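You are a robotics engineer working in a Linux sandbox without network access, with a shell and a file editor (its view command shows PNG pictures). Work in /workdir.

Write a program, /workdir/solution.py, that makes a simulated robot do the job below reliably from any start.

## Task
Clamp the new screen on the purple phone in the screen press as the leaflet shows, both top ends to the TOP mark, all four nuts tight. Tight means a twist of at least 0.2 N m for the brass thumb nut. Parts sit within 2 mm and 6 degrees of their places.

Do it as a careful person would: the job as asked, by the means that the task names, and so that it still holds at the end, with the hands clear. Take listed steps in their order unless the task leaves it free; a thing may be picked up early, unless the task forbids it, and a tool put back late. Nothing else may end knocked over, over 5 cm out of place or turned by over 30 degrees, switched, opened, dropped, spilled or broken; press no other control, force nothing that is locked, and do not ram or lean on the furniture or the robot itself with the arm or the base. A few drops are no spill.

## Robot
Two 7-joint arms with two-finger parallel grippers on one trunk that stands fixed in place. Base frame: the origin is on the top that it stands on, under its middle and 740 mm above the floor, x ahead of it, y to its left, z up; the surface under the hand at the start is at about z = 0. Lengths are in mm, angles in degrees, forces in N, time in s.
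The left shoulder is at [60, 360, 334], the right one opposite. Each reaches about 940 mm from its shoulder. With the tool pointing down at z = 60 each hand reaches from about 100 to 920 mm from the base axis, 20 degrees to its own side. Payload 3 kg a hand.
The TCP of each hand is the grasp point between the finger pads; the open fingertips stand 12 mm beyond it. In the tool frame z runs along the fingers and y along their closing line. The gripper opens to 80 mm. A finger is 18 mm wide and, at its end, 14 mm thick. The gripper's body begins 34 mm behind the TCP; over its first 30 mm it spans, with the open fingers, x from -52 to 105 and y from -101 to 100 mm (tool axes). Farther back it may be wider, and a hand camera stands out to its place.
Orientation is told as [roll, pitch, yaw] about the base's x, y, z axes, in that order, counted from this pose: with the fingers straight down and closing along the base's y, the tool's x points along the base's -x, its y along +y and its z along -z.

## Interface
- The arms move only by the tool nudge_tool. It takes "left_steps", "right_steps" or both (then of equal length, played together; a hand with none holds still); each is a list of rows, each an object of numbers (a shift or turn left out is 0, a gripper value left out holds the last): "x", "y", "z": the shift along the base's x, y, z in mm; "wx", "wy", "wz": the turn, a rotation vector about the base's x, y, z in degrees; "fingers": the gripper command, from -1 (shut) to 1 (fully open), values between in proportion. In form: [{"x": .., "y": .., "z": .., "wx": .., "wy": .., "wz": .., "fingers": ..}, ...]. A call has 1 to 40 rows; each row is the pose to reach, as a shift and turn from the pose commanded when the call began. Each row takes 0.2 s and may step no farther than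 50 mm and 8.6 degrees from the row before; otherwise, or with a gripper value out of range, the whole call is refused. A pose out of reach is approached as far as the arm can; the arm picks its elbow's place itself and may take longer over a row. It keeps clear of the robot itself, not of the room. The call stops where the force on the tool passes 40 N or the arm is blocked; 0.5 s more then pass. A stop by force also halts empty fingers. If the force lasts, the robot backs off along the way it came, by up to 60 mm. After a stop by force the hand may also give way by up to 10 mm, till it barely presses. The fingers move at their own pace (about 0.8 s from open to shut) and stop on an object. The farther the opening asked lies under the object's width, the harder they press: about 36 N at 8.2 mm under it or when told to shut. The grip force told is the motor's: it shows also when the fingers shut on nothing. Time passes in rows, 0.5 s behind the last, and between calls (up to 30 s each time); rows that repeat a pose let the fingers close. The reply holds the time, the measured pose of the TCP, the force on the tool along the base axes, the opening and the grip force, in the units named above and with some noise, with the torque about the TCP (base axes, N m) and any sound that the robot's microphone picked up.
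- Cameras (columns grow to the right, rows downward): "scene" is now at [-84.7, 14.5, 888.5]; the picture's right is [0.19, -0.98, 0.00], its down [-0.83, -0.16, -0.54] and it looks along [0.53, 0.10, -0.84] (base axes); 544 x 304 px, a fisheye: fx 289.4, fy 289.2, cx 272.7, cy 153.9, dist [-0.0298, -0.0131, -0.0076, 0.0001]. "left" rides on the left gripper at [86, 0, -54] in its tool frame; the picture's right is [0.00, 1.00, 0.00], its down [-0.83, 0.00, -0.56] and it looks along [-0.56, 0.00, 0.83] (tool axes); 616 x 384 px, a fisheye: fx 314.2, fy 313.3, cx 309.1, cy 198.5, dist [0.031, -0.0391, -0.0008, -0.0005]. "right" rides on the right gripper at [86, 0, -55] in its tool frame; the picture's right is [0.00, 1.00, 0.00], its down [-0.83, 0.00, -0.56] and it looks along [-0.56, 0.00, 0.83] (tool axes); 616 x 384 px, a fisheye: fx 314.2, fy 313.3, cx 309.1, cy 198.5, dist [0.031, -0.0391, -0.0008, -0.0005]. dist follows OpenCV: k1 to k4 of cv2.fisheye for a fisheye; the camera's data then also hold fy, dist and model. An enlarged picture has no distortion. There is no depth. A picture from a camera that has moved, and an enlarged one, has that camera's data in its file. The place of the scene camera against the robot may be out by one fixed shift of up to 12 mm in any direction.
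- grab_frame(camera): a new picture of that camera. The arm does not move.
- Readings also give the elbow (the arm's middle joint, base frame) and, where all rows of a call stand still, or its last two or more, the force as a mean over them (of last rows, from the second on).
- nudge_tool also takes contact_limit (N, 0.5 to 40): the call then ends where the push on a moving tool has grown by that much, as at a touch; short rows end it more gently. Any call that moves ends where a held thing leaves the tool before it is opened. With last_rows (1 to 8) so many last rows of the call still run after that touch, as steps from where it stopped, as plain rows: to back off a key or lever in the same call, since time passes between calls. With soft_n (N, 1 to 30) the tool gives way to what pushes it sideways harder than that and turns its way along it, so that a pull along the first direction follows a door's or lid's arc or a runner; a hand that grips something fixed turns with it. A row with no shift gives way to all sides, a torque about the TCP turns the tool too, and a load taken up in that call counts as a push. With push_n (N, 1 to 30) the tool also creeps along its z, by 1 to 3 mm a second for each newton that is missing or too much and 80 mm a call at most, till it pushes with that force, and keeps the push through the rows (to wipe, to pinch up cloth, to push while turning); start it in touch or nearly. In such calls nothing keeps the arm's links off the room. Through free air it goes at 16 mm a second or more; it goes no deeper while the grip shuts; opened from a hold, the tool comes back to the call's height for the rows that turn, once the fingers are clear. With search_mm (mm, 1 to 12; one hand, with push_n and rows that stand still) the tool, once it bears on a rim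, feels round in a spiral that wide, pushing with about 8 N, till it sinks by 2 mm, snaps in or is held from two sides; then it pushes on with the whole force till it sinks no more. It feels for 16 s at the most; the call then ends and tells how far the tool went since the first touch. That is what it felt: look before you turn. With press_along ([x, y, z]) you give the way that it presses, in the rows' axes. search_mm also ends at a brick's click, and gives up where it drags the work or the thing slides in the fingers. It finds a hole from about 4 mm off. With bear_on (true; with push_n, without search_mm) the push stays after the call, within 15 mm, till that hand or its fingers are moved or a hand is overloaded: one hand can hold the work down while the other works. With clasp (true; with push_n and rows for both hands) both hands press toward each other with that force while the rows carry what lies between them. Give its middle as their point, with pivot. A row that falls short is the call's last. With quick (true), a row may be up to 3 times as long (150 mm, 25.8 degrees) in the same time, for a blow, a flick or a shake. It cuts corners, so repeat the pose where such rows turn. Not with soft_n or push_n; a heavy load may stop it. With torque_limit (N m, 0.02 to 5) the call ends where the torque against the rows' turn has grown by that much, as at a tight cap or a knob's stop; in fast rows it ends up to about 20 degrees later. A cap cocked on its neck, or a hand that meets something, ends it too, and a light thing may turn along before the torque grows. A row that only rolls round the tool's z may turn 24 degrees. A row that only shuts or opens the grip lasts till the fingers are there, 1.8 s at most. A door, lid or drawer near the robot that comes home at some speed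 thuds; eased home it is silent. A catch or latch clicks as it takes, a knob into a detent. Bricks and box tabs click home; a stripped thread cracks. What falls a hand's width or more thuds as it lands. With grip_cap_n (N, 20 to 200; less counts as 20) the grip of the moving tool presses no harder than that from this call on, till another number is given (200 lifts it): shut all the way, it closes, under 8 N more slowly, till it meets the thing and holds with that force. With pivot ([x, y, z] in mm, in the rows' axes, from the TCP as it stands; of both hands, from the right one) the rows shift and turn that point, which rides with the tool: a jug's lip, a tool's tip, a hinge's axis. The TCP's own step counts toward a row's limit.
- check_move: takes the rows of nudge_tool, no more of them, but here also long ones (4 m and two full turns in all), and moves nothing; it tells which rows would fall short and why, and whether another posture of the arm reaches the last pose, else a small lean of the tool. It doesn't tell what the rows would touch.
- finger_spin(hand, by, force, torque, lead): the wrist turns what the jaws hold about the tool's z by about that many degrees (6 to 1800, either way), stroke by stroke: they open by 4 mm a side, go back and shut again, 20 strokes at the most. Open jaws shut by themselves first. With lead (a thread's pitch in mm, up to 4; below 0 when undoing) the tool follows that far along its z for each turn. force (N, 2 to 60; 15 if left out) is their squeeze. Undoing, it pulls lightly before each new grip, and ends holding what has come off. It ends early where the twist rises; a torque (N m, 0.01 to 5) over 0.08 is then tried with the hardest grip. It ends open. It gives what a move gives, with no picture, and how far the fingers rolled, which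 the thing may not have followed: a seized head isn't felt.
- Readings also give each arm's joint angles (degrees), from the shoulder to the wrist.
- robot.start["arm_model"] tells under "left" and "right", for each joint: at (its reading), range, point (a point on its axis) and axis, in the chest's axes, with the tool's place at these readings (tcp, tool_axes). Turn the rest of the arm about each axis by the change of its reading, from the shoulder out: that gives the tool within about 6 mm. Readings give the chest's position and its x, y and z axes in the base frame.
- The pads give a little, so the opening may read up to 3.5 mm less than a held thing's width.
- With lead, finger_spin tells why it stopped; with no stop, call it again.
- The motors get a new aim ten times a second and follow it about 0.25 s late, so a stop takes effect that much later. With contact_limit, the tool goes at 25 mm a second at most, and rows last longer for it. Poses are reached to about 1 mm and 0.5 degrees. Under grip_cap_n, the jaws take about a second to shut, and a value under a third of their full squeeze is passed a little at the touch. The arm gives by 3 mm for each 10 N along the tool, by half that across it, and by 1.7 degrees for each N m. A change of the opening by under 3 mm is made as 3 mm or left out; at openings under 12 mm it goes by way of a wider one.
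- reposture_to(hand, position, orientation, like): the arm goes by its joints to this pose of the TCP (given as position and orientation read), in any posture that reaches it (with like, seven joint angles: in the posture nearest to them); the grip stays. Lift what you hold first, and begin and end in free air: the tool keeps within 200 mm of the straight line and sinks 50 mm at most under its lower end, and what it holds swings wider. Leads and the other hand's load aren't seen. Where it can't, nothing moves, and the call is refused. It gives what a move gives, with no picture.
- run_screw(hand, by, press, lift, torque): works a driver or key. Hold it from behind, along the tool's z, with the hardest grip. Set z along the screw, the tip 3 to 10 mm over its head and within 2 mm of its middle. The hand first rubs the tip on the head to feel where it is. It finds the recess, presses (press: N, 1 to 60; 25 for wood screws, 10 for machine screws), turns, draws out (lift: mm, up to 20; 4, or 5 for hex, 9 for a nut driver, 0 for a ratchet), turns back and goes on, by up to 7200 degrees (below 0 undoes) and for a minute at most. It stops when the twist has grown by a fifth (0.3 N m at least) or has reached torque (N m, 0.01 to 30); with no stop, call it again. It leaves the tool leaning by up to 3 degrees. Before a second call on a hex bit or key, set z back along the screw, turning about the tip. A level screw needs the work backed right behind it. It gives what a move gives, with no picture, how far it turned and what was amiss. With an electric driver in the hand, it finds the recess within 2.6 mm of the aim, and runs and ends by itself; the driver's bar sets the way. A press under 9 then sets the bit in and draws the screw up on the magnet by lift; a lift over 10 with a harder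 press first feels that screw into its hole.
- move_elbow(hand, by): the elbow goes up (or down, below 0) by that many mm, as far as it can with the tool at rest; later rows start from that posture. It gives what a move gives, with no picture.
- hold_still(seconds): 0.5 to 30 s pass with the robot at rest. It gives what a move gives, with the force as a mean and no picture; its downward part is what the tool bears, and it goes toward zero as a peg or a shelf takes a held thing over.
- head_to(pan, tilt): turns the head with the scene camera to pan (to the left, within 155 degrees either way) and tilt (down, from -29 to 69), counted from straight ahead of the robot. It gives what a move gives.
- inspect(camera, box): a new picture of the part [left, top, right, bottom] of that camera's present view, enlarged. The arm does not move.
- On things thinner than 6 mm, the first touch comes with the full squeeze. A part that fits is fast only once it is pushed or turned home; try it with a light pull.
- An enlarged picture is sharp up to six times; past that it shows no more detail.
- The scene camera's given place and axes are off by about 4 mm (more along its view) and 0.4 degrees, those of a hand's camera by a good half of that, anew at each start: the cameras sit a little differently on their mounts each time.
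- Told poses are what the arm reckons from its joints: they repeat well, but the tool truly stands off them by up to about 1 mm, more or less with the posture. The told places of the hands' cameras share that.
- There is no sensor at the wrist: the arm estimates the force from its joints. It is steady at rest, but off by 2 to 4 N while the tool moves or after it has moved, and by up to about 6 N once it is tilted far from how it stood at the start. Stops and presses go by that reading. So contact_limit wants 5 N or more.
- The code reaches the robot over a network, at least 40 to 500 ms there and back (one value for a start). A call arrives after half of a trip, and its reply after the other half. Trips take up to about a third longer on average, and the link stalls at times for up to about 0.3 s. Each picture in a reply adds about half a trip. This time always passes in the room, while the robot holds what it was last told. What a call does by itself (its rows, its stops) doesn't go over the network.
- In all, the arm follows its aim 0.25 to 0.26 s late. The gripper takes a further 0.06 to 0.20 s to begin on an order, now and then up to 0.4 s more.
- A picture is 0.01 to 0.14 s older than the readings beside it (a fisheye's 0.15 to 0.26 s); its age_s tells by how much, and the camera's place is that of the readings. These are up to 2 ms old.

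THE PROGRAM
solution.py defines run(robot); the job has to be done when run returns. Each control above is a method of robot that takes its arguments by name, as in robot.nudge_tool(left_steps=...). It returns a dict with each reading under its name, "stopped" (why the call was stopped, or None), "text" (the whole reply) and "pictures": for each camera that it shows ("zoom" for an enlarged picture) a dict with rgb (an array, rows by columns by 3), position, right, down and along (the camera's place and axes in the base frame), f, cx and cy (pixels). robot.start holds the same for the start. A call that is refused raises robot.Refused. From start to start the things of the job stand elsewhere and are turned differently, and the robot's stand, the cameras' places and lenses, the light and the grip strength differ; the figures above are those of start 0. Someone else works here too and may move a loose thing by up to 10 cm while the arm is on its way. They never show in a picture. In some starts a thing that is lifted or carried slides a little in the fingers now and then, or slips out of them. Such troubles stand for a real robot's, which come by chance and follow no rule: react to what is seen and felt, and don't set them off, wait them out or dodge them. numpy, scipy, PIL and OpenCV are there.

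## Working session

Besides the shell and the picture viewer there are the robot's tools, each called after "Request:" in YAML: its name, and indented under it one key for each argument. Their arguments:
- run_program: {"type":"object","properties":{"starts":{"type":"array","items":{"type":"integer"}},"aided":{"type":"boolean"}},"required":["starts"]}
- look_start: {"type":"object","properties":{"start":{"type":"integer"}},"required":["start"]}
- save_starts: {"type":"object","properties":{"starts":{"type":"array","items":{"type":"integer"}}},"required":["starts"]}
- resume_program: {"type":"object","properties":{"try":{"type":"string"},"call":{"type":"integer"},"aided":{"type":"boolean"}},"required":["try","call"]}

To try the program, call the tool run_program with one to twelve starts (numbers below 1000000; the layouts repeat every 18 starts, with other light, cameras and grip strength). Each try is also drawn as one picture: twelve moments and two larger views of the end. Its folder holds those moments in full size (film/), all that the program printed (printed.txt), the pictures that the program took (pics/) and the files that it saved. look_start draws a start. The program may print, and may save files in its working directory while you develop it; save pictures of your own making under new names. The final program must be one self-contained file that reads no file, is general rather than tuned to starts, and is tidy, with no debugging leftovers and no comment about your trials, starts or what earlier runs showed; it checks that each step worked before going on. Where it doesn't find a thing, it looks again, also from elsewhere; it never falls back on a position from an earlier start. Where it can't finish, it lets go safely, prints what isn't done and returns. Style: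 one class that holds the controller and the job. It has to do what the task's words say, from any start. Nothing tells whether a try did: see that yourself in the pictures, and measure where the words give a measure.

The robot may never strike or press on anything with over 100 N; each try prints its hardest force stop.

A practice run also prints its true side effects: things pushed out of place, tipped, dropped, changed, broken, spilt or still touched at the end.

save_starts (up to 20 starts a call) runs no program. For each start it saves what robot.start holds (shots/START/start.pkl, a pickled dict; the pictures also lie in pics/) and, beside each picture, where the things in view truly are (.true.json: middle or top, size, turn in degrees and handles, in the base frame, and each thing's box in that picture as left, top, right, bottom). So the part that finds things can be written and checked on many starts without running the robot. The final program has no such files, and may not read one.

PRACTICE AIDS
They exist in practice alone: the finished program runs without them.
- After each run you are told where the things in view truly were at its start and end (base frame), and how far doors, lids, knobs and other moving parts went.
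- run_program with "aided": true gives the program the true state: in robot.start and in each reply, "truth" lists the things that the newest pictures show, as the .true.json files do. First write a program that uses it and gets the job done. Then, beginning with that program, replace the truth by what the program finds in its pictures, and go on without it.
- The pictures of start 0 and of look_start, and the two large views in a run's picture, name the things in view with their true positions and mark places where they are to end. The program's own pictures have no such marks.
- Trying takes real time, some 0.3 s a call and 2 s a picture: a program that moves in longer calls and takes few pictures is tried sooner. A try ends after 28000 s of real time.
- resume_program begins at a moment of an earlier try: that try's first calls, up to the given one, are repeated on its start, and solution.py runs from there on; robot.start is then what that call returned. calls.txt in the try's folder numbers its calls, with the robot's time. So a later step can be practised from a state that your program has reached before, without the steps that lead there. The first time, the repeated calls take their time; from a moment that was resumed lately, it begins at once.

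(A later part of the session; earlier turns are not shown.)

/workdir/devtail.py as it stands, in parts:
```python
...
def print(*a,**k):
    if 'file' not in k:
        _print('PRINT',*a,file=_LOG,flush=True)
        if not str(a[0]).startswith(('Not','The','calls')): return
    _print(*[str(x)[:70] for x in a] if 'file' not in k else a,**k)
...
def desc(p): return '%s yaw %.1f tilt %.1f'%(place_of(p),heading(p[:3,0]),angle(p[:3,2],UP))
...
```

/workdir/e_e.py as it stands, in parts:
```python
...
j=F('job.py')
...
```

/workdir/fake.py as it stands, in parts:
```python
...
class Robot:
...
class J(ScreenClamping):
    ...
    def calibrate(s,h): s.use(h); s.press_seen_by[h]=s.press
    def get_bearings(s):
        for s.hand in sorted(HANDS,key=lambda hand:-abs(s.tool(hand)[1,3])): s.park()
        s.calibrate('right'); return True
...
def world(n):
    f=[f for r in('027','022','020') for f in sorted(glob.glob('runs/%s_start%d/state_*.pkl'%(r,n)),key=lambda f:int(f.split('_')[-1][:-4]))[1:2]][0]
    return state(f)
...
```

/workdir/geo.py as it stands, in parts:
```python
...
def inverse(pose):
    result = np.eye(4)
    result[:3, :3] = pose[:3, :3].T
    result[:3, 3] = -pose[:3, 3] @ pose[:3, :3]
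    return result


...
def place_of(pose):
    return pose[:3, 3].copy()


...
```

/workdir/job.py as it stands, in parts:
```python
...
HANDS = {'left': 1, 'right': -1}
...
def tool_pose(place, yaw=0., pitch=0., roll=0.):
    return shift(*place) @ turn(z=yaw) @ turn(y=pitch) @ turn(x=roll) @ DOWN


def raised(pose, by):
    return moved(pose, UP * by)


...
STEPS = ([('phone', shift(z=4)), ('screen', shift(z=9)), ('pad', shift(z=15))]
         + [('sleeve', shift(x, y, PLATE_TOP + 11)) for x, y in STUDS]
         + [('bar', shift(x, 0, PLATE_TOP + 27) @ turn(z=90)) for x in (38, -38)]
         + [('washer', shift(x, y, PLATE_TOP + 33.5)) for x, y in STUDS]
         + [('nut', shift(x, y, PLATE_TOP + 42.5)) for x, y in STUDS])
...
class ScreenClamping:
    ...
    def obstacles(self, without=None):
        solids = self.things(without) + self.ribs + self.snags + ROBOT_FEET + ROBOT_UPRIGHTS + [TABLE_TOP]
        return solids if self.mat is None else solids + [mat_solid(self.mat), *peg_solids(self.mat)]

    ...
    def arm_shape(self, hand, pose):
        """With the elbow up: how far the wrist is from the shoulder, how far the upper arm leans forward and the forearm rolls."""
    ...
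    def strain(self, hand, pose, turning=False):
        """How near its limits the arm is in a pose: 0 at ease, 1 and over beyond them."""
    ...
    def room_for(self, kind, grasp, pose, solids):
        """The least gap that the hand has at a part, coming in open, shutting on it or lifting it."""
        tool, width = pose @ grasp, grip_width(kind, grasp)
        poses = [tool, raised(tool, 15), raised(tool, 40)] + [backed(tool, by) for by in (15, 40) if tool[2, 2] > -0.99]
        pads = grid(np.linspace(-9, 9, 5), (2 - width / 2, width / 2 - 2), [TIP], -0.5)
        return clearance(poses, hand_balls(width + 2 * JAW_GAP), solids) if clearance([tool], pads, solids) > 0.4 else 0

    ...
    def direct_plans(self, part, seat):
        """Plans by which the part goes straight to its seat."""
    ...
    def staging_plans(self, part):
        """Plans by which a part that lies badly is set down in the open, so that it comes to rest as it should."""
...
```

```bash
cd /workdir && sed -n 800,1175p job.py
```

```text
        over_studs = BED_TOP + STUD_TOP + 8 - height_span(part.kind, part.pose)[0]
        rise = max(top + 10, over_studs * self.at_press(part, SIZE[part.kind][0] / 3))
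        out = moved(pose, self.way_out())
        self.play(self.between(pose, out, 10) + self.between(out, raised(out, rise - (out - pose)[2, 3]), 10))

    def way_out(self):
        """The first stretch of a lift: straight up, unless the held part would catch under one in the press."""
        def gap(way, solids):
            return min(clearance([moved(self.tool(), way * share) for share in (0.25, 0.5, 0.75, 1)], self.moving_balls(), solids), 3)

        over = [part_solid(part.kind, part.pose) for part in self.parts if part.seated and part.pose[2, 3] > self.held.pose[2, 3] + 5]
        ways = [30 * (turn(z=yaw) @ turn(y=lean))[:3, 2] for lean in (25, 45, 65) for yaw in range(0, 360, 30)] * (gap(30 * UP, over) < 1)
        return max([30 * UP, *ways], key=lambda way: gap(way, self.things()) + way[2] / 20)

    def drag_out(self, part):
        """Draws a part that the fingers cannot get round toward the open, with the shut fingertips pressed on it."""
        kind, solids, body = part.kind, self.obstacles(part), part_balls(part.kind, raised(part.pose, 1.5))
        flat = moved(levelled(part.pose), UP * (self.underside(part) + SIZE[kind][2] / 2 + 3 - part.pose[2, 3]))
        grasps = [grasp for cost, grasp in self.grasps(kind, (0,), (0,)) if cost == 0][:12:2]

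        def merit(way):
            spot = moved(flat, way)
            room = max(self.room_for(kind, grasp, spot, solids) for grasp in grasps)
            strain = min(self.strain(hand, spot @ grasp) for hand in HANDS for grasp in grasps)
            jam = min(clearance([shift(*way * share) for share in np.linspace(0.1, 1, 10)], body, solids), 0)
            tried = sum(angle(way, old) < 40 for old in self.dragged)
            return min(room, 2.5) - 4 * max(strain - 0.8, 0) + 2 * jam - np.linalg.norm(way) / 30 - 6 * tried

        ways = [turn(z=direction)[:3, 0] * length for direction in range(0, 360, 15) for length in (14, 28, 50)]
        holds = [(0, 5), (0, 13)] if kind in ROUND else [(0, 5), (40, 5), (-40, 5)]
        for way, (along, ahead) in itertools.product(sorted(ways, key=merit, reverse=True)[:24], holds):
            spot = apply(part.pose, (along, 0, 0)) + ahead * unit(way)
            spot[2] = (body[:, 2] + body[:, 3])[np.linalg.norm((body[:, :3] - spot)[:, :2], axis=1) < 14].max() - 1.5
            steps = [shift(*way * share) for share in np.linspace(0, 1, int(np.linalg.norm(way) / 2))]
            for pitch, yaw in itertools.product((0, 25, -25) if ahead < 9 else (0,), range(0, 360, 15)):
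                pose = tool_pose(spot, yaw, pitch) @ shift(9 * np.sign(pitch), 0, -TIP)
                path = [raised(pose, 20)] + [step @ pose for step in steps[::3]]
                if (max(self.strain(self.hand, on_way) for on_way in path[::2]) < 0.9 and clearance(path, hand_balls(0), solids) > 1
                        and self.try_travel(raised(pose, 55), 0, [raised(pose, 22)])):
                    self.dragged.append(way)
                    self.feel_down(raised(pose, -8), 1.5, 6)
                    self.follow([step @ self.aim[self.hand] for step in steps], push_n=7, press_along=[0, 0, -1])
                    self.aim[self.hand], part.pose = self.tool(), moved(part.pose, way / 2)
                    return self.back_out()
        raise RuntimeError('there is no way to take the ' + kind)

    def grips(self):
        return -5 < self.opening() - grip_width(self.held.kind, self.grasp) < 2

    def check_grip(self):
        if not self.grips():
            raise RuntimeError('the %s is not in the fingers' % self.held.kind)

    def sight_in_hand(self, camera):
        """Measures how the held part sits in the fingers."""
        kind, frame = {'pad': 'squeezed pad'}.get(self.held.kind, self.held.kind), self.tool() @ DOWN
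        camera, fingers = posed(camera, inverse(frame) @ camera.pose), finger_solids(DOWN, self.opening())
        expected, rolls = DOWN @ inverse(self.grasp), (0, -8, 8) if kind == 'washer' else (0,)  # only a washer may sit askew
        poses = [moved(expected, UP * z, (roll, pitch, 0))
                 for z, pitch, roll in itertools.product((3, 0, -2, -4, -6, -8), (0, -4, 4, -9, 9, -16, 16), rolls)]
        pose, score = fit([camera], kind, expected, 2, (4, 2, 3, .2, .4 if kind in ROUND else 3, 1), fingers)
        slid, better = locate(camera, kind, poses, 12, (4, 2, 3, max(1, *rolls), 6, 1), fingers, 6)
        if max(score, better) < SEEN:
            raise RuntimeError('the %s is not to be seen in the fingers' % kind)
        if better > score + 0.08:
            pose = moved(slid, rotation=-rotation_between(expected, slid) * (1, 0, 0))
        if kind in ROUND:  # its distance is the least sure: within that doubt it is taken not to have slid sideways
            sight = unit(place_of(pose) - place_of(camera.pose))
            pose = moved(pose, sight * np.clip((expected[0, 3] - pose[0, 3]) / sight[0], -2.5, 2.5))
        self.grasp = inverse(pose) @ DOWN

    def look_ahead(self):
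        """A picture of what lies at the fingers and before them."""
        return self.zoom(self.hand, apply(self.tool(), (0, 0, 25)), 110)

    def sight_press(self, camera, reach=30):
        """The press, as this picture shows it; where it has moved, the records follow."""
        known, hiding = self.press_seen_by[self.hand], finger_solids(self.tool(), self.opening())
        hiding += [part_solid(part.kind, self.tool() @ inverse(self.grasp) if part is self.held else part.pose)
                   for part in self.parts if not part.seated]
        for model in ['press'] + ['loaded press'] * (not self.wanted('bar')):
            press, score = fit([camera], model, known, 2.5, (1.5, 1.5, 1, .2, .2, .4), hiding + self.seated_solids())
            if score > 0.6:
                break
        else:
            poses = [moved(known, rotation=UP * yaw) for yaw in np.arange(-10, 11) * reach / 30]
            found, _ = locate(camera, model, poses, reach, (5, 5, 1, .2, .2, 2), hiding)
            loads = [(found @ inverse(known) @ pose, *shape) for pose, *shape in self.seated_solids()]
            press, score = max((press, score), fit([camera], model, found, 2, (2, 2, 1, .2, .2, 1), hiding + loads),
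                               key=lambda result: result[1])
        if score < 0.4:
            self.press_lost = True
            raise RuntimeError('the press is not where it was')
        self.press_lost = False
        change = moved(levelled(press), UP * (known - press)[2, 3]) @ inverse(known)
        if np.abs(change @ known @ shift(52, 38) - known @ shift(52, 38))[:2, 3].max() > 1.5 or np.abs(press - known)[:2, 3].max() > 1.5:
            self.press = change @ self.press
            self.press_seen_by = {hand: change @ pose for hand, pose in self.press_seen_by.items()}
            for part in self.parts:
                part.pose = change @ part.pose if part.seated else part.pose
        return press

    def seat_part(self, seat):
        """Lowers the held part to its seat."""
        kind = self.held.kind
        underside = seat[2, 3] - SIZE[kind][2] / 2
        entry = max((STUD_TOP if kind in BORE else GUIDE_TOP) - underside, 0)
        goal = self.press_seen_by[self.hand] @ seat @ self.grasp
        above = raised(goal, STUD_TOP + 12 - underside)
        self.travel(above, then=self.between(above, raised(goal, entry + 12), 10), bound_for=goal)
        for _ in range(4):
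            self.check_grip()
            camera = self.look_ahead()
            self.sight_in_hand(camera if kind not in ROUND else self.zoom(self.hand, apply(self.tool(), (0, 0, 10)), 30))
            target = self.sight_press(camera) @ seat
            self.unsure = True
            self.check_washer(camera, target)
            self.glide(raised(target @ self.grasp, entry + 12))
            if self.lower(target):
                return
            self.glide(raised(self.aim[self.hand], (target @ self.grasp - self.tool())[2, 3] + entry + 12), 10)
        raise RuntimeError('the %s does not go down to its seat' % kind)

    def check_washer(self, camera, target):
        """Before a nut covers a washer: makes sure that no mishap has taken that off its stud."""
        hiding = [*finger_solids(self.tool(), self.opening()), *press_solids(self.press)[1:],
                  part_solid(self.held.kind, self.tool() @ inverse(self.grasp))]
        for part in self.parts:
            if part.kind == 'washer' and part.seated and part.score < 1 and np.linalg.norm((part.pose - target)[:2, 3]) < 10:
                pose, score = fit([camera], 'washer', raised(target, (part.pose - target)[2, 3]), 1.5, (1, 1, 1, .1, .1, .1), hiding)
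                if score * min(1, 0.3 + colour_share(camera, 'washer', pose, hiding)) < 0.4:
                    self.forget(part)
                    raise RuntimeError('a washer is not to be seen on its stud')

    def lower(self, target):
        """Feels the held part down to its seat; returns whether it is home."""
        kind, goal = self.held.kind, target @ self.grasp
        home = goal[2, 3] + max(overhang(kind, self.grasp, target), 0)  # the fingertips may land first
        for attempt in range(4):
            self.feel_down(moved(goal, UP * (home - goal[2, 3] - 1.5)), 1.5, 12 if attempt else 8)
            self.check_grip()
            gap = self.tool()[2, 3] - home
            rise = self.rise_of_top_end() if kind in MARKINGS else 0
            if abs(rise) > 2:  # that end is caught on the guides
                goal = moved(goal, -np.sign(rise) * 1.1 * target[:3, 0] * (attempt % 2 == 0))
                self.play([moved(goal, UP * (self.tool()[2, 3] - goal[2, 3] + 2))])
                continue
            if gap < (1.6 if kind in BORE else 2.5):
                return True
            self.follow([self.aim[self.hand]], push_n=8, search_mm=3 if kind in BORE else 2, press_along=[0, 0, -1])
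            self.aim[self.hand] = self.tool()
            goal = moved(goal, (*(self.tool() - goal)[:2, 3], 0))
            if kind in BORE and self.tool()[2, 3] < home + 2.3:
                return True
            if self.tool()[2, 3] > home + gap - 1.5:
                break
        return False

    def rise_of_top_end(self):
        """How much higher the held part's top end is than its other end."""
        self.sight_in_hand(self.zoom(self.hand, apply(self.tool(), (0, 0, 12)), 110))
        return (self.tool() @ inverse(self.grasp))[2, 0] * SIZE[self.held.kind][0]

    def set_down(self, target):
        goal = target @ self.grasp
        top = TRAVEL_FLOOR + 10
        self.travel(raised(goal, top), then=self.between(raised(goal, top), raised(goal, 14), 10), bound_for=goal)
        self.feel_down(raised(goal, -1), 1.5, 6)
        self.let_go()

    def let_go(self):
        self.set_fingers(grip_width(self.held.kind, self.grasp) + 2 * JAW_GAP)
        self.held.pose, self.held = self.tool() @ inverse(self.grasp), None
        self.back_out()

    def back_out(self):
        clear = backed(self.aim[self.hand], 25)
        self.play(self.between(self.aim[self.hand], clear, 7) + self.between(clear, raised(clear, max(95 - clear[2, 3], 1)), 15))

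    def unwind(self):
        """Rolls the open hand back from near the end of the wrist's range."""
        excess = HANDS[self.hand] * (self.joints()[6] + 45)
        if abs(excess) > 90:
            self.play([self.aim[self.hand] @ turn(z=roll) for roll in np.linspace(0, 0.6 * excess, 14)[1:]])

    def spin(self, seat, height):
        """Turns the nut between the fingers, which stands that high over its seat; returns whether it has become tight."""
        for _ in range(6):
            if not self.held:
                place = apply(self.sight_press(self.look_ahead()) @ seat, (0, 0, height + NUT_GRIP))
                self.feel_down(tool_pose(place, yaw_and_lean(self.tool())[0]), 2)
            self.held = None
            reply = self.call('finger_spin', hand=self.hand, by=720, force=15, torque=TORQUE, lead=PITCH)
            self.aim[self.hand] = self.tool()
            if self.opening() < SIZE['nut'][0] + 2 * JAW_GAP:
                self.set_fingers(SIZE['nut'][0] + 3 * JAW_GAP)
            self.unwind()
            height = max(height - reply.get('fingers rolled', 0) / 360 * PITCH, 0)
            if reply['stopped']:
                break
        self.back_out()
        return 'torque asked' in (reply['stopped'] or '')

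    def sight_seat(self, kind, seat, others, aside=0):
        """How a part lies against its seat (None where there is none), past the other seated parts."""
        like = moved(self.tool(), rotation=UP * aside)
        camera = self.look_at(place_of(self.press @ seat), 85 if kind in ROUND else 115, 110, like)
        target = self.sight_press(camera) @ seat
        if kind in ROUND:
            camera = self.zoom(self.hand, place_of(target), 50)
        hiding = press_solids(self.press)[1:] + [part_solid(part.kind, part.pose) for part in others]
        pose, score = max((fit([camera], kind, raised(target, z), 2.5, (2, 2, 2, 3, 3, 3), hiding)
                           for z in ((0, 3, 6) if kind == 'nut' else (0,))), key=lambda result: result[1])
        if score * min(1, 0.3 + colour_share(camera, kind, pose, hiding)) > SURE:
            return inverse(target) @ top_end_first(camera, kind, pose)

    def confirm(self, kind, seat, aside=0):
        """Looks whether a part sits in a seat, and enters it in the list if so."""
        error = self.sight_seat(kind, seat, [part for part in self.parts if part.seated], aside)
        if error is None or angle(error[:3, 2], UP) > 5 or abs(heading(error[:3, 0])) > 3.5:
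            return False
        if np.linalg.norm(error[:2, 3]) > (1.4 if kind == 'pad' else 2.5) or abs(error[2, 3] - 0.25) > 2.75 + THREAD_RUN * (kind == 'nut'):
            return False
        pose = self.press @ seat
        self.parts = [part for part in self.parts if part.kind != kind or np.linalg.norm((part.pose - pose)[:2, 3]) > 13]
        self.parts.append(SimpleNamespace(kind=kind, pose=pose, score=1, seated=True, camera=None))
        self.unsure = False
        return True

    def fetch(self, kind, seat):
        """Picks up a part of a kind and returns the plan for it, or draws one into the open."""
        if not self.loose(kind):
            self.search(kind)
        parts = [part for part in self.loose(kind) if self.at_press(part, 15)] or self.loose(kind)
        plans = [plan for part in parts for plan in itertools.islice(self.direct_plans(part, seat), 1)]
        plans = plans or [plan for part in parts for plan in itertools.islice(self.staging_plans(part), 1)]
        plan = min(plans, key=lambda plan: plan.cost - 3 * plan.part.score, default=None)
        part = plan.part if plan else max(parts, key=lambda part: part.score)
        hand = plan.hand if plan else self.easier_hand(place_of(part.pose) + 100 * UP)
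        for _ in range(3):
            self.use_calibrated(hand)
            part = self.examine(part, plan.part.pose @ plan.grasp if plan else self.tool())
            plan = next((plan for plan in itertools.islice(self.plans_for(part, seat), 30)
                         if plan.hand != hand or self.feasible(plan)), None)
            if not plan:
                break
            if plan.hand == hand:
                self.pick(plan)
                return plan
            hand = plan.hand
        self.snags, self.barred = [], {hand: [] for hand in HANDS}
        self.drag_out(part)

    def install(self, kind, seat):
        """Takes a part one stage on toward its seat."""
        if self.unsure and self.hand and self.confirm(kind, seat, 90):
            return
        self.unsure = False
        plan = self.fetch(kind, seat)
        if plan and not plan.direct:
            self.set_down(plan.target)
        elif plan:
            seat = inverse(self.press) @ plan.target
            self.seat_part(raised(seat, THREAD_RUN * (kind == 'nut')))
            if kind == 'nut' and plan.grasp[2, 2] < -0.98:
                plan.part.pose = plan.target
                self.spin(seat, THREAD_RUN)
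            else:
                self.let_go()
            if not self.confirm(kind, seat):
                raise RuntimeError('the %s is not seen to sit in its place' % kind)

    def is_taken(self, seat):
        return any(part.seated and np.linalg.norm(place_of(part.pose - self.press @ seat)) < 2 for part in self.parts)

    def fill(self, seat):
        """Works on the first step of the leaflet that is open; returns whether the seat is taken now."""
        self.install(*next(step for step in STEPS if not self.is_taken(step[1])))
        return self.is_taken(seat)

    def tighten(self, seat):
        """Tries a nut once more; returns whether it is down and tight."""
        place = place_of(self.press @ seat)
        others = [part for part in self.parts if part.seated and np.linalg.norm(place_of(part.pose) - place) > 1]
        self.use_calibrated(self.easier_hand(place + NUT_GRIP * UP, True))
        before = self.sight_seat('nut', seat, others)
        if before is None:
            raise RuntimeError('a nut is not to be seen on its stud')
        height = before[2, 3] * (before[2, 3] > 1.5)
        over = tool_pose(apply(self.press_seen_by[self.hand] @ seat, (0, 0, 30 + NUT_GRIP)))
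        over = moved(over, rotation=UP * self.arm_bearing(self.hand, over)[1])
        self.travel(over, 40, [raised(over, -10)])
        return self.spin(seat, height) and height == 0

    def comb(self, camera, kind, centre, yaws):
        """Tries a kind of part at every spot round a place, where its colour may not tell it from what it lies on."""
        step, occluders = 28 if kind in ROUND else 50, self.occluders(True)
        for offset in sorted(itertools.product(range(-4, 5), range(-4, 5), [0]), key=np.linalg.norm):
            place = centre + step * np.array(offset)
            if len(self.loose(kind)) < self.wanted(kind) and distance(press_solids(self.press)[0], place * (1, 1, 0)) < 20:
                pose, score = find_part(camera, kind, place, step / 2 + 2, yaws, self.floors(kind, True, place), occluders)
                if score > 0.75:
                    self.note(kind, pose, score, camera)

    def look_for(self, kind, place, yaws):
        """Looks from up to three sides for a part that is missing from the list."""
        place = np.r_[place[:2], self.floors(kind, True, place)[-1] + 5]
        for aside in (0, 120, 120):
            camera = self.look_at(place, 150, 150, moved(self.tool(), rotation=UP * aside))
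            self.take_stock(camera, place, 190)
            self.comb(camera, kind, place, yaws)
            if len(self.loose(kind)) == self.wanted(kind):
                break

    def recover(self):
        """Empties the hand after a mishap and brings it up."""
        if self.hand is None:
            return
        self.aim[self.hand], dropped = self.tool(), None
        for part in self.parts:
            part.score *= 0.95
        if self.held and not self.grips():
            dropped, self.held = self.held, None
            dropped.pose = self.tool() @ inverse(self.grasp)
            self.set_fingers(self.opening() + 2 * JAW_GAP)
        start = self.tool()
        for clear in (raised(start, max(125 - start[2, 3], 5)), backed(start, 50), moved(start, (30, 0, 50))):
            if self.in_reach(self.between(start, clear, 8)):
                self.glide(clear, 8)
                break
        if not any(map(self.in_reach, itertools.islice(self.routes(self.gate()), 3))):  # the arm has wound itself up
            self.follow(self.between(self.tool(), raised(self.tool(), max(250 - self.tool()[2, 3], 1)), 10))
            self.repose(self.gate(), AT_EASE)
        if dropped:
            self.unsure |= self.at_press(dropped, 20)
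            self.forget(dropped)
            self.look_for(dropped.kind, place_of(dropped.pose), heading(dropped.pose[:3, 0]) + np.arange(-30, 31, 5))
        elif self.held:
            plans = self.plans(self.held, [(0, self.grasp, self.resting_places(self.held))], hands=[self.hand])
            plan = next(filter(self.feasible, itertools.islice(plans, 10)), None)
            self.set_down(plan.target if plan else self.held.pose)
        if self.press_lost:
            self.sight_press(self.look_at(place_of(self.press), 200, 200), 110)

    def persist(self, action, *arguments):
        """Repeats an action till it reports success; returns whether it did."""
        troubled, self.troubles = False, 0
        for _ in range(TRIES):
            try:
                if troubled:
                    self.recover()
                troubled = False
                if action(*arguments):
                    return True
            except (RuntimeError, self.robot.Refused) as trouble:
                print(trouble)
                troubled, self.troubles = True, self.troubles + 1
        return False

    def agenda(self):
        return ([('find the press and the parts', self.get_bearings)]
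                + [('fit the ' + kind, self.fill, seat) for kind, seat in STEPS]
                + [('tighten the nut', self.tighten, seat) for kind, seat in STEPS if kind == 'nut'])

    def run(self):
        agenda = self.agenda()
        while agenda and self.persist(*agenda[0][1:]):
            agenda.pop(0)
        for action in [self.recover] * bool(agenda) + [self.park]:
            self.persist(lambda: action() or True)
        undone = ['%s (%d)' % (task, len(list(items))) for task, items in itertools.groupby(item[0] for item in agenda)]
        print('Not done: ' + ', '.join(undone) if undone else 'The screen is clamped and all four nuts are tight.')


def run(robot):
    ScreenClamping(robot).run()
```

```bash
cd /workdir && cat fake.py && cat f1.out f2.out | tail -40 && cat devtail.py && cat stress.py
```

```text
"""kinematics-only stand-in for the robot: fake.py SEED PDROP starts..."""
from st import *
import job,sys,glob,collections
class Refused(Exception): pass
class Robot:
    Refused=Refused
    def __init__(s,n):
        s.start=pickle.load(open('shots/%d/start.pkl'%n,'rb')); s.arm={h:make_arm(s.start,h) for h in HANDS}
        s.q={h:np.array(s.start[h+'_joint angles']) for h in HANDS}; s.aim={h:s.fk(h) for h in HANDS}; s.w={h:80 for h in HANDS}
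        s.n=collections.Counter(); s.worst=collections.defaultdict(lambda:-1e9); s.start.update(s.reply())
    def fk(s,h,q=None): return arm_joints(s.arm[h],s.q[h] if q is None else q)[2]
    def reply(s,stopped=None):
        r={'stopped':stopped}
        for h in HANDS:
            p=s.fk(h); r.update({h+'_position':place_of(p).tolist(),h+'_orientation':Rotation.from_matrix((p@DOWN)[:3,:3]).as_euler('xyz',degrees=True).tolist(),h+'_grip_width':s.w[h],h+'_joint angles':s.q[h].tolist()})
        return r
    def go(s,k,real):
        h='left' if 'left_steps' in k else 'right'; q=s.q[h]; a=s.aim[h]; short=False; arm=s.arm[h]; last=np.zeros(6)
        for r in k[h+'_steps']:
            v=np.array([r[x] for x in('x','y','z','wx','wy','wz')])
            if real:
                assert np.linalg.norm((v-last)[:3])<=50.01,'long row'
            n=1 if real else int(max(np.linalg.norm((v-last)[:3])/40,np.linalg.norm((v-last)[3:])/8))+1
            for u in np.linspace(last,v,n+1)[1:]:
                p=moved(a,u[:3],u[3:]); q=np.clip(tracked(arm,q,p),*arm.range.T)
            last=v; short|=np.linalg.norm(place_of(s.fk(h,q)-p))>3
            if real:
                if 'fingers' in r: s.w[h]=max((r['fingers']+1)*40,s.width())
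                P=arm_joints(arm,q)[0]
                for key,val in dict(q3=abs(q[2]),q5=abs(q[4]),ely=abs(P[3][1]),post=-distance(POST,P[3]),wz=-P[4][2]).items(): s.worst[key]=max(s.worst[key],val)
        if real: s.q[h]=q; s.aim[h]=p
        return h,short
    def nudge_tool(s,**k): s.n['nudge']+=1; s.go(k,True); return s.reply()
    def check_move(s,**k):
        s.n['check']+=1; h,short=s.go(k,False); return {h+' hand would fall short':1} if short else {}
    def reposture_to(s,hand,position,orientation,like):
        s.n['repose']+=1; p=tool_pose(position,*orientation[::-1]); q=np.array(like,float)
        if like==AT_EASE: s.n['UNFOLD']+=1
        for _ in range(6): q=tracked(s.arm[hand],q,p)
        s.q[hand]=q; s.aim[hand]=p; return s.reply()
class J(ScreenClamping):
    def zoom(s,*a): return None
    def take_stock(s,*a): return []
    def examine(s,part,like):
        s.look_at(place_of(part.pose),95 if part.kind in ROUND else 120,60,moved(like,rotation=UP*100*s.troubles)); return part
    def sight_again(s,part): s.target=part; return part.pose
    def pick(s,plan): s.plan=plan; s.robot.n['direct' if plan.direct else 'stage']+=1; s.robot.width=lambda:grip_width(plan.part.kind,plan.grasp)-1; super().pick(plan)
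    def sight_in_hand(s,c): pass
    def sight_press(s,*a): return s.press
    def check_washer(s,*a): pass
    def calibrate(s,h): s.use(h); s.press_seen_by[h]=s.press
    def get_bearings(s):
        for s.hand in sorted(HANDS,key=lambda hand:-abs(s.tool(hand)[1,3])): s.park()
        s.calibrate('right'); return True
    def spin(s,seat,height): s.held=None; s.set_fingers(38); s.back_out(); return True
    def sight_seat(s,kind,seat,others,aside=0):
        s.look_at(place_of(s.press@seat),85 if kind in ROUND else 115,110,moved(s.tool(),rotation=UP*aside))
        return np.eye(4) if any(p.kind==kind and np.linalg.norm(place_of(p.pose-s.press@seat))<9 for p in s.parts) else None
    def rest(s,part,place,tilt,yaw):
        k=part.kind; p=turn(z=yaw)@(turn(y=tilt) if k in ROUND else turn(x=tilt))
        part.pose=shift(*place[:2],s.floors(k,True,place)[-1]*(k not in RIBS)+s.floor_at(place)*(k in RIBS)-height_span(k,p)[0])@p
    def set_down(s,target):
        p=s.held; super().set_down(target); t=angle(p.pose[:3,2],UP); k=p.kind
        if k in MARKINGS: return
        rest=0 if t<({'washer':70,'sleeve':25,'nut':35}.get(k,60)) or k!='nut' and t>(115 if k not in ROUND else 155) else 180 if t>135 and k=='nut' else 90
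        s.rest(p,place_of(p.pose),rest,heading(p.pose[:3,2] if k in ROUND else p.pose[:3,0]))
    def drag_out(s,p):
        s.robot.n['drag']+=1; s.robot.width=lambda:0; super().drag_out(p); q=moved(p.pose,s.dragged[-1]/2); s.rest(p,place_of(q),90*round(angle(q[:3,2],UP)/90),heading(q[:3,2] if p.kind in ROUND else q[:3,0]))
    def seat_part(s,seat):
        p=s.held
        if p.kind in ROUND and rng.random()<PDROP*{'nut':1,'washer':.3,'sleeve':.4}[p.kind]:
            while 1:
                place=apply(s.press,(rng.uniform(-220,220),rng.uniform(-140,160),0))
                s.rest(p,place,rng.choice({'nut':(0,90,180),'washer':(0,),'sleeve':(90,)}[p.kind]),rng.uniform(0,360))
                if p.pose[2,3]<30 and clearance([raised(p.pose,.3)],part_balls(p.kind,np.eye(4)),s.obstacles(p))>-.5: break
            s.held=None; s.robot.n['drop']+=1; s.set_fingers(40); LOG.append('drop %s %s'%(p.kind,desc(p.pose))); raise RuntimeError('drop')
        super().seat_part(seat)
def world(n):
    f=[f for r in('027','022','020') for f in sorted(glob.glob('runs/%s_start%d/state_*.pkl'%(r,n)),key=lambda f:int(f.split('_')[-1][:-4]))[1:2]][0]
    return state(f)
if __name__=='__main__':
  PDROP=float(sys.argv[2])
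  for n in map(int,sys.argv[3:]):
    rng=np.random.default_rng(int(sys.argv[1])*100+n); LOG=[]; job.print=lambda t:LOG.append(str(t)); t=time.process_time()
    r=Robot(n); r.width=lambda:0; j=J(r); w=world(n)
    for k in('press','mat','leaflet','parts','ribs'): setattr(j,k,getattr(w,k))
    for kind in('sleeve','washer','nut','bar'):
        while len(j.loose(kind))<j.wanted(kind): p=SimpleNamespace(**vars(j.loose(kind)[0])); p.pose=moved(p.pose,(0,-35*len(j.loose(kind)),0)); j.parts.append(p)
    for p in j.parts:
        if p.kind in RIBS: j.laid_out[p.kind]=p.pose
    j.run()
    T=collections.Counter(l for l in LOG if not l.startswith('drop'))
    print(n,dict(r.n),{k:round(v) for k,v in r.worst.items()},'%.0fs'%(time.process_time()-t),{k[:44]:v for k,v in T.items() if 'clamped' not in k},*([l for l in LOG if l.startswith('drop ')][-1:] if 'Not' in LOG[-1] else []),flush=True)
0 {'check': 116, 'nudge': 224, 'direct': 17, 'repose': 6} {'q3': 39, 'q5': 35, 'ely': 446, 'post': -132, 'wz': -222} 35s {}
1 {'check': 122, 'nudge': 230, 'direct': 17, 'repose': 16, 'stage': 1} {'q3': 69, 'q5': 40, 'ely': 452, 'post': -117, 'wz': -220} 36s {}
2 {'check': 122, 'nudge': 234, 'direct': 17, 'repose': 8, 'stage': 1} {'q3': 44, 'q5': 37, 'ely': 444, 'post': -128, 'wz': -196} 41s {}
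3 {'check': 115, 'nudge': 221, 'direct': 17, 'repose': 9} {'q3': 46, 'q5': 36, 'ely': 450, 'post': -99, 'wz': -221} 38s {}
4 {'check': 117, 'nudge': 229, 'direct': 17, 'repose': 11} {'q3': 46, 'q5': 38, 'ely': 447, 'post': -110, 'wz': -198} 38s {}
5 {'check': 122, 'nudge': 237, 'repose': 19, 'direct': 17, 'stage': 1} {'q3': 57, 'q5': 44, 'ely': 459, 'post': -95, 'wz': -198} 42s {}
6 {'check': 114, 'nudge': 217, 'direct': 17, 'repose': 14} {'q3': 48, 'q5': 41, 'ely': 440, 'post': -97, 'wz': -221} 31s {}
7 {'check': 121, 'nudge': 234, 'repose': 20, 'direct': 17, 'stage': 1} {'q3': 60, 'q5': 43, 'ely': 464, 'post': -90, 'wz': -218} 39s {}
8 {'check': 115, 'nudge': 220, 'direct': 17, 'repose': 9} {'q3': 47, 'q5': 37, 'ely': 412, 'post': -126, 'wz': -221} 33s {}
9 {'check': 121, 'nudge': 232, 'direct': 17, 'repose': 5, 'stage': 1} {'q3': 41, 'q5': 39, 'ely': 402, 'post': -121, 'wz': -210} 39s {}
10 {'check': 121, 'nudge': 231, 'direct': 17, 'repose': 6, 'stage': 1} {'q3': 49, 'q5': 40, 'ely': 457, 'post': -156, 'wz': -223} 41s {}
11 {'check': 122, 'nudge': 238, 'direct': 17, 'repose': 19, 'stage': 1} {'q3': 48, 'q5': 37, 'ely': 440, 'post': -89, 'wz': -222} 43s {}
12 {'check': 196, 'nudge': 361, 'direct': 15, 'repose': 10, 'stage': 20} {'q3': 44, 'q5': 39, 'ely': 452, 'post': -85, 'wz': -221} 194s {'Not done: fit the nut (2), tighten the nut (': 1}
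13 {'check': 131, 'nudge': 250, 'direct': 17, 'repose': 6, 'stage': 3} {'q3': 41, 'q5': 36, 'ely': 403, 'post': -125, 'wz': -198} 43s {}
14 {'check': 206, 'nudge': 381, 'repose': 7, 'direct': 15, 'stage': 22} {'q3': 49, 'q5': 36, 'ely': 393, 'post': -88, 'wz': -205} 177s {'Not done: fit the nut (2), tighten the nut (': 1}
import sys, time as _t, pickle as _pk, traceback as _tb
np.set_printoptions(suppress=True,precision=2,linewidth=200)
_print=print
def print(*a,**k):
    if 'file' not in k:
        _print('PRINT',*a,file=_LOG,flush=True)
        if not str(a[0]).startswith(('Not','The','calls')): return
    _print(*[str(x)[:70] for x in a] if 'file' not in k else a,**k)
_LOG=open('log.txt','w')
def log(*a): print(*a,file=_LOG,flush=True)
def desc(p): return '%s yaw %.1f tilt %.1f'%(place_of(p),heading(p[:3,0]),angle(p[:3,2],UP))
def tdesc(p): y,l=yaw_and_lean(p); return '%s yaw %.1f lean %s'%(place_of(p),y,l[:2])
def err(a,b): return 'd%s r%s'%(place_of(a)-place_of(b),rotation_between(b,a))
_N={'calls':0,'pics':0}
C=ScreenClamping
def wrapm(name,before=None,after=None):
    f=getattr(C,name)
    def g(self,*a,**k):
        if before: before(self,*a,**k)
        t=_t.process_time()
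        r=f(self,*a,**k)
        if after: after(self,r,_t.process_time()-t,*a,**k)
        return r
    setattr(C,name,g)
_P={}
def _watch(s):
    for t in s.reading.get('truth',[]):
        if 'press base' in t['name'] or 'phone body' in t['name'] and t['centre'][2]==21:
            c=np.array(t['centre'][:2])
            if np.abs(c-_P.setdefault('c',c)).max()>1.5: log('PRINT-ish PRESS MOVED',_P['c'],c); _P['c']=c
def _call(self,r,dt,control,**k):
    _N['calls']+=1; h=self.hand
    if control in('inspect','grab_frame'):
        _N['pics']+=1; _watch(self); log('   #%d %s %s'%(_N['calls'],control,k)); return
    if h and h+'_position' in r:
        o={a:b for a,b in k.items() if 'steps' not in a and control in('nudge_tool',)}
        log('   #%d t%.0f %s %s %s p%s o%s F%s w%.1f g%.0f el%s q7=%.0f q4=%.0f q3=%.0f%s'%(_N['calls'],r['time'],control,h[0],o or '',r[h+'_position'],r[h+'_orientation'],r[h+'_ft_force'],r[h+'_grip_width'],r[h+'_grasp_force'],[round(v) for v in r[h+'_elbow']],r[h+'_joint angles'][6],r[h+'_joint angles'][3],r[h+'_joint angles'][2],' STOP '+r['stopped'].replace('the force on the tool','F')[:90] if r['stopped'] else ''))
        extra=[l for l in r['text'].split('\n') if not l.startswith(('time','left_','right_','chest','head pan'))]
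        extra=[l for l in extra if "joints allow" not in l and not l.startswith(('stops so far','stopped in row'))]
        if extra: log('      TEXT',extra)
wrapm('call',after=_call)
def _reach(self,r,dt,poses):
    _N['calls']+=1
    if not r: log('   #%d out of reach'%_N['calls'],tdesc(poses[-1]),self.robot_text)
_cm=None
def _truth(self,kind,place):
    T=[t for t in self.reading.get('truth',[]) if {'phone':'body'}.get(kind,kind) in t['name'].split()[-1]]
    if not T: return ''
    t=min(T,key=lambda t:np.linalg.norm(np.array(t['centre'])-place)); return ' TRUE %s yaw %s tilt %s'%(t['centre'],t['yaw'],t['tilt'])
wrapm('in_reach',after=_reach)
wrapm('calibrate',after=lambda s,r,dt,h:log('CAL',h,err(s.mount_error[h],np.eye(4)),desc(s.press_seen_by[h]),'%.1fs'%dt))
wrapm('take_stock',after=lambda s,r,dt,*a:log('STOCK %.1fs'%dt,*['\n     %s %s %.2f'%(p.kind,desc(p.pose),p.score)+_truth(s,p.kind,place_of(p.pose)) for p in r]))
wrapm('feasible',after=lambda s,ok,dt,r:log('PLAN',ok,r.part.kind,'direct' if r.direct else 'staging',r.hand,'cost %.2f pick %s put %s'%(r.cost,tdesc(r.part.pose@r.grasp),tdesc(r.target@r.grasp))))
_G={}
wrapm('sight_in_hand',before=lambda s,c:_G.update(g=s.grasp),after=lambda s,r,dt,c:log('INHAND',s.held.kind,err(DOWN@inverse(s.grasp),DOWN@inverse(_G['g'])),'now',desc(DOWN@inverse(s.grasp))))
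wrapm('sight_press',after=lambda s,r,dt,c,*a:log('PRESS',err(r,s.press_seen_by[s.hand])))
wrapm('feel_down',after=lambda s,r,dt,g,*a,**k:log('FELT',err(s.tool(),g)))
_fit=fit
def fit(cams,kind,pose,reach,spread,occ=()):
    r=_fit(cams,kind,pose,reach,spread,occ)
    import sys
    who=sys._getframe(1).f_code.co_name
    if who not in('locate','sight_seat','<genexpr>'): log('  fit',who,kind,'%.2f'%r[1],err(r[0],pose))
    return r
def _save(self,tag):
    st={k:v for k,v in vars(self).items() if k not in('robot','reading')}
    st['lens']={n:SimpleNamespace(**{**vars(c),'image':np.zeros(c.image.shape[:2]+(0,))}) for n,c in self.lens.items()}
    for p in st['parts']: p.camera=None
    _pk.dump(st,open('state_%d.pkl'%_N['calls'],'wb')); log('=====',tag,'call',_N['calls'])
wrapm('persist',before=lambda s,a,*r:_save(s,'%s %s'%('g' if a.__name__=='fill' else a.__name__,[y for x in r for y in ([k for k,q in STEPS if q is x][0],x[:2,3])])))
wrapm('recover',before=lambda s:_save(s,'recover'))
wrapm('sight_seat',after=lambda s,r,dt,k,*a:log('SEAT',k,None if r is None else err(r,np.eye(4))))
wrapm('note',after=lambda s,r,dt,k,p,sc,c:sys._getframe(2).f_code.co_name=='comb' and log('DROPPED',k,desc(p),sc,_truth(s,k,place_of(p))))
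class _Robot:
    def __init__(s,r): s._r=r; s.start=r.start; s.Refused=r.Refused
    def __getattr__(s,n):
        f=getattr(s._r,n)
        if n!='check_move': return f
        def g(**k):
            r=f(**k); C.robot_text=r['text'][:250]; return r
        return g
wrapm('drag_out',before=lambda s,p:log('PRINT-ish DRAG',p.kind,desc(p.pose)),after=lambda s,r,dt,p:log('DRAGGED',desc(p.pose),'%.1fs'%dt))
wrapm('comb',after=lambda s,r,dt,*a:log('COMB %.1fs'%dt))
RESUME=None
SKIP=0
_agenda=C.agenda
C.agenda=lambda s:_agenda(s)[SKIP:]
def job(j): j.run()
def run(robot):
    robot=_Robot(robot); t0=_t.time()
    try:
        if RESUME:
            j=C.__new__(C); vars(j).update(_pk.loads(RESUME)); j.robot,j.reading=robot,dict(robot.start)
        else: j=C(robot)
        job(j)
    except Exception:
        log(_tb.format_exc()); _print(_tb.format_exc()[-150:])
    print('calls',_N,'cpu %.0f real %.0f'%(_t.process_time(),_t.time()-t0))
TRIES=30
_seat=C.seat_part
_rng=None
def _drop(s,seat):
    global _rng
    if _rng is None: _rng=np.random.default_rng(SEED+int(abs(s.shoulder['left'][0]*1000+s.press[0,3]*1000)))
    kind=s.held.kind
    if DROPS.get(kind,0)<=0 or _rng.random()>CHANCE.get(kind,1): return _seat(s,seat)
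    DROPS[kind]-=1
    goal=s.press_seen_by[s.hand]@seat@s.grasp
    above=raised(goal,STUD_TOP+12-(seat[2,3]-SIZE[kind][2]/2))
    poses=next(s.routes(above))
    left=np.array([np.linalg.norm((p-above)[:2,3]) for p in poses])
    k=int(np.argmin(np.abs(left-_rng.uniform(10,150))))
    if k>6: s.play(poses[:k-5]); poses=poses[k-5:]; k=5
    poses=poses[:k+3]
    R=s.rows(poses+poses[-1:]*2)
    for r in R[s.hand+'_steps'][k:]: r['fingers']=min((s.opening()+14)/40-1,1.)
    s.call('nudge_tool',**R); s.aim[s.hand]=poses[-1]
    s.call('hold_still',seconds=1.5)
    log('PRINT-ish TESTDROP',kind)
    raise RuntimeError('test drop')
C.seat_part=_drop
_lf=C.look_for
def _look_for(s,kind,place,yaws):
    try: _lf(s,kind,place,yaws)
    finally:
        T=[t for t in s.reading.get('truth',[]) if {'phone':'body'}.get(kind,kind) in t['name'].split()[-1]]
        log('LANDED',kind,len(s.loose(kind)),s.wanted(kind),[(apply(inverse(s.press),t['centre']).round().tolist(),t['tilt']) for t in T],'|',[(apply(inverse(s.press),place_of(p.pose)).round().tolist(),round(angle(p.pose[:3,2],UP)),round(float(p.score),2)) for p in s.loose(kind)])
C.look_for=_look_for
C.agenda=lambda s:_agenda(s)[SKIP:LAST]
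CAP=1100
def _cap(s,*a,**k):
    if _N["calls"]>CAP: raise TimeoutError('cap')
wrapm('install',before=_cap)
def _spin(s,seat,height):
    s.held=None
    s.call('finger_spin',hand=s.hand,by=300,force=15,torque=TORQUE,lead=PITCH); s.aim[s.hand]=s.tool()
    if s.opening()<33: s.set_fingers(36)
    s.unwind(); s.back_out(); return True
C.spin=_spin
```

```bash
cd /workdir && cat > t55.py <<'EOF'
import sys
from fake import *
import fake
n=int(sys.argv[1]); fake.PDROP=0; fake.LOG=[]; fake.rng=np.random.default_rng(0)
r=Robot(n); r.width=lambda:0; j=J(r); w=world(n)
for k in('press','mat','leaflet','parts','ribs'): setattr(j,k,getattr(w,k))
print('press',desc(j.press))
for p in j.parts:
    if p.kind=='nut': print(p.kind,desc(p.pose))
for kind,seat in STEPS[-4:]:
    t=j.press@seat
    for h in HANDS:
        print(np.round(place_of(t)),h,[round(min(max(j.strain(h,tool_pose(place_of(t)+(0,0,8),yaw),tr),j.strain(h,tool_pose(place_of(t)+(0,0,78),yaw))) for yaw in range(0,360,15)),2) for tr in (False,True)])
EOF
OMP_NUM_THREADS=1 python t55.py 12; OMP_NUM_THREADS=1 python t55.py 14
```

```text
press [262.81  34.97  16.5 ] yaw -90.0 tilt 0.0
nut [ 346.35 -109.3    10.5 ] yaw 9.3 tilt 0.0
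nut [ 435.98 -226.79   10.5 ] yaw -43.6 tilt 0.0
nut [ 421.89 -167.66   10.5 ] yaw -10.7 tilt 0.0
nut [ 339.6  -300.71    7.5 ] yaw -16.5 tilt 0.0
[211.  -3.  57.] left [np.float64(0.34), np.float64(0.34)]
[211.  -3.  57.] right [np.float64(0.0), np.float64(0.0)]
[315.  73.  57.] left [np.float64(0.4), np.float64(0.4)]
[315.  73.  57.] right [0, 0]
[211.  73.  57.] left [np.float64(1.46), np.float64(1.87)]
[211.  73.  57.] right [0, 0]
[315.  -3.  57.] left [0, 0]
[315.  -3.  57.] right [0, 0]
press [263.15  34.95  16.5 ] yaw -90.0 tilt 0.0
nut [ 176.85 -250.11   10.5 ] yaw -43.8 tilt 0.0
nut [ 318.37 -242.     10.5 ] yaw -134.6 tilt 0.0
nut [ 381.05 -116.18   10.5 ] yaw -143.0 tilt 0.0
nut [ 412.05 -156.82   10.5 ] yaw -20.7 tilt 0.0
[211.  -3.  58.] left [np.float64(0.34), np.float64(0.34)]
[211.  -3.  58.] right [np.float64(0.0), np.float64(0.0)]
[315.  73.  58.] left [np.float64(0.39), np.float64(0.39)]
[315.  73.  58.] right [0, 0]
[211.  73.  58.] left [np.float64(1.46), np.float64(1.86)]
[211.  73.  58.] right [0, 0]
[315.  -3.  58.] left [0, 0]
[315.  -3.  58.] right [0, 0]
```

```bash
cd /workdir && cat > t56.py <<'EOF'
import sys
from fake import *
import fake
n=int(sys.argv[1]); fake.PDROP=0; fake.LOG=[]; fake.rng=np.random.default_rng(0)
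r=Robot(n); r.width=lambda:0; j=J(r); w=world(n)
for k in('press','mat','leaflet','parts','ribs'): setattr(j,k,getattr(w,k))
j.get_bearings(); j.calibrate('left')
j.parts=[p for p in j.parts if p.kind=='nut']
nuts=j.parts[:]
j.parts=nuts[:2]
for kind,seat in STEPS[:-2]: j.parts.append(SimpleNamespace(kind=kind,pose=j.press@seat,score=1,seated=True,camera=None))
kind,seat=STEPS[-2]
for p in nuts[:2]:
    for pl in itertools.islice(j.direct_plans(p,seat),2): print('direct',desc(p.pose),pl.hand,pl.cost)
    for pl in itertools.islice(j.staging_plans(p),2): print('stage',desc(p.pose),pl.hand,pl.cost,desc(pl.target))
t=j.press@seat
for yaw in range(0,360,30):
    g=tool_pose(place_of(t)+(0,0,8),yaw)
    grasp=inverse(t)@g
    print(yaw,round(j.strain('right',g,True),2),round(j.room_for('nut',grasp,raised(t,1.5),j.obstacles()),1),end=' | ')
EOF
OMP_NUM_THREADS=1 python t56.py 12; echo; OMP_NUM_THREADS=1 python t56.py 14
```

```text
stage [ 346.35 -109.3    10.5 ] yaw 9.3 tilt 0.0 left 5.5146436987704535 [ 232.76 -115.02   10.5 ] yaw 0.0 tilt 0.0
stage [ 346.35 -109.3    10.5 ] yaw 9.3 tilt 0.0 left 5.5146436987704535 [ 307.76 -115.04   10.5 ] yaw 0.0 tilt 0.0
direct [ 435.98 -226.79   10.5 ] yaw -43.6 tilt 0.0 right 1.2667716078208007
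direct [ 435.98 -226.79   10.5 ] yaw -43.6 tilt 0.0 right 1.2667716078208007
stage [ 435.98 -226.79   10.5 ] yaw -43.6 tilt 0.0 left 5.516781216165678 [ 277.76 -115.03   10.5 ] yaw -30.0 tilt 0.0
stage [ 435.98 -226.79   10.5 ] yaw -43.6 tilt 0.0 left 5.516781216165678 [ 427.76 -100.08   10.5 ] yaw -30.0 tilt 0.0
0 0.29 8.0 | 30 0 7.7 | 60 0 7.7 | 90 0 7.7 | 120 0 7.7 | 150 0 7.7 | 180 0 8.0 | 210 0 7.7 | 240 0.44 7.7 | 270 0.99 7.7 | 300 1.38 7.7 | 330 0.83 7.7 | 
stage [ 176.85 -250.11   10.5 ] yaw -43.8 tilt 0.0 left 6.552221533489458 [ 263.14 -190.05   10.5 ] yaw -60.0 tilt 0.0
stage [ 176.85 -250.11   10.5 ] yaw -43.8 tilt 0.0 left 6.566669164478785 [ 308.14 -115.05   10.5 ] yaw -90.0 tilt 0.0
stage [ 318.37 -242.     10.5 ] yaw -134.6 tilt 0.0 left 5.51728051382137 [ 308.14 -115.05   10.5 ] yaw -120.0 tilt 0.0
stage [ 318.37 -242.     10.5 ] yaw -134.6 tilt 0.0 left 5.51728051382137 [ 233.14 -115.05   10.5 ] yaw -120.0 tilt 0.0
0 0.29 8.0 | 30 0 7.7 | 60 0 7.7 | 90 0 7.7 | 120 0 7.7 | 150 0 7.7 | 180 0 8.0 | 210 0 7.7 | 240 0.44 7.7 | 270 0.99 7.7 | 300 1.38 7.7 | 330 0.83 7.7 | 
```

```bash
cd /workdir && cat >> t56.py <<'EOF'
print()
for pl in ((346,-109),(308,-115),(233,-115),(263,-190),(400,-100),(430,-226)):
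    print(pl,[ (round(float(j.strain('right',tool_pose((*pl,18),yaw))),2)) for yaw in range(0,360,45)],np.round(j.arm_shape('right',tool_pose((*pl,18),0))))
EOF
OMP_NUM_THREADS=1 python t56.py 12 | tail -6
```

```text
(346, -109) [4.0, 4.0, 4.0, 4.0, 4.0, 4.0, 4.0, 4.0] [312.  20. 180.]
(308, -115) [4.0, 4.0, 4.0, 4.0, 4.0, 4.0, 4.0, 4.0] [282.  18. 180.]
(233, -115) [4.0, 4.0, 4.0, 4.0, 4.0, 4.0, 4.0, 4.0] [238.  16. 180.]
(263, -190) [4.0, 4.0, 4.0, 4.0, 4.0, 4.0, 4.0, 4.0] [208.  15. 180.]
(400, -100) [0.0, 0.0, 0.0, 0.0, 0.0, 0.77, 1.32, 0.5] [357.  23.   0.]
(430, -226) [4.0, 4.0, 4.0, 4.0, 4.0, 4.0, 4.0, 4.0] [324.  21. 180.]
```

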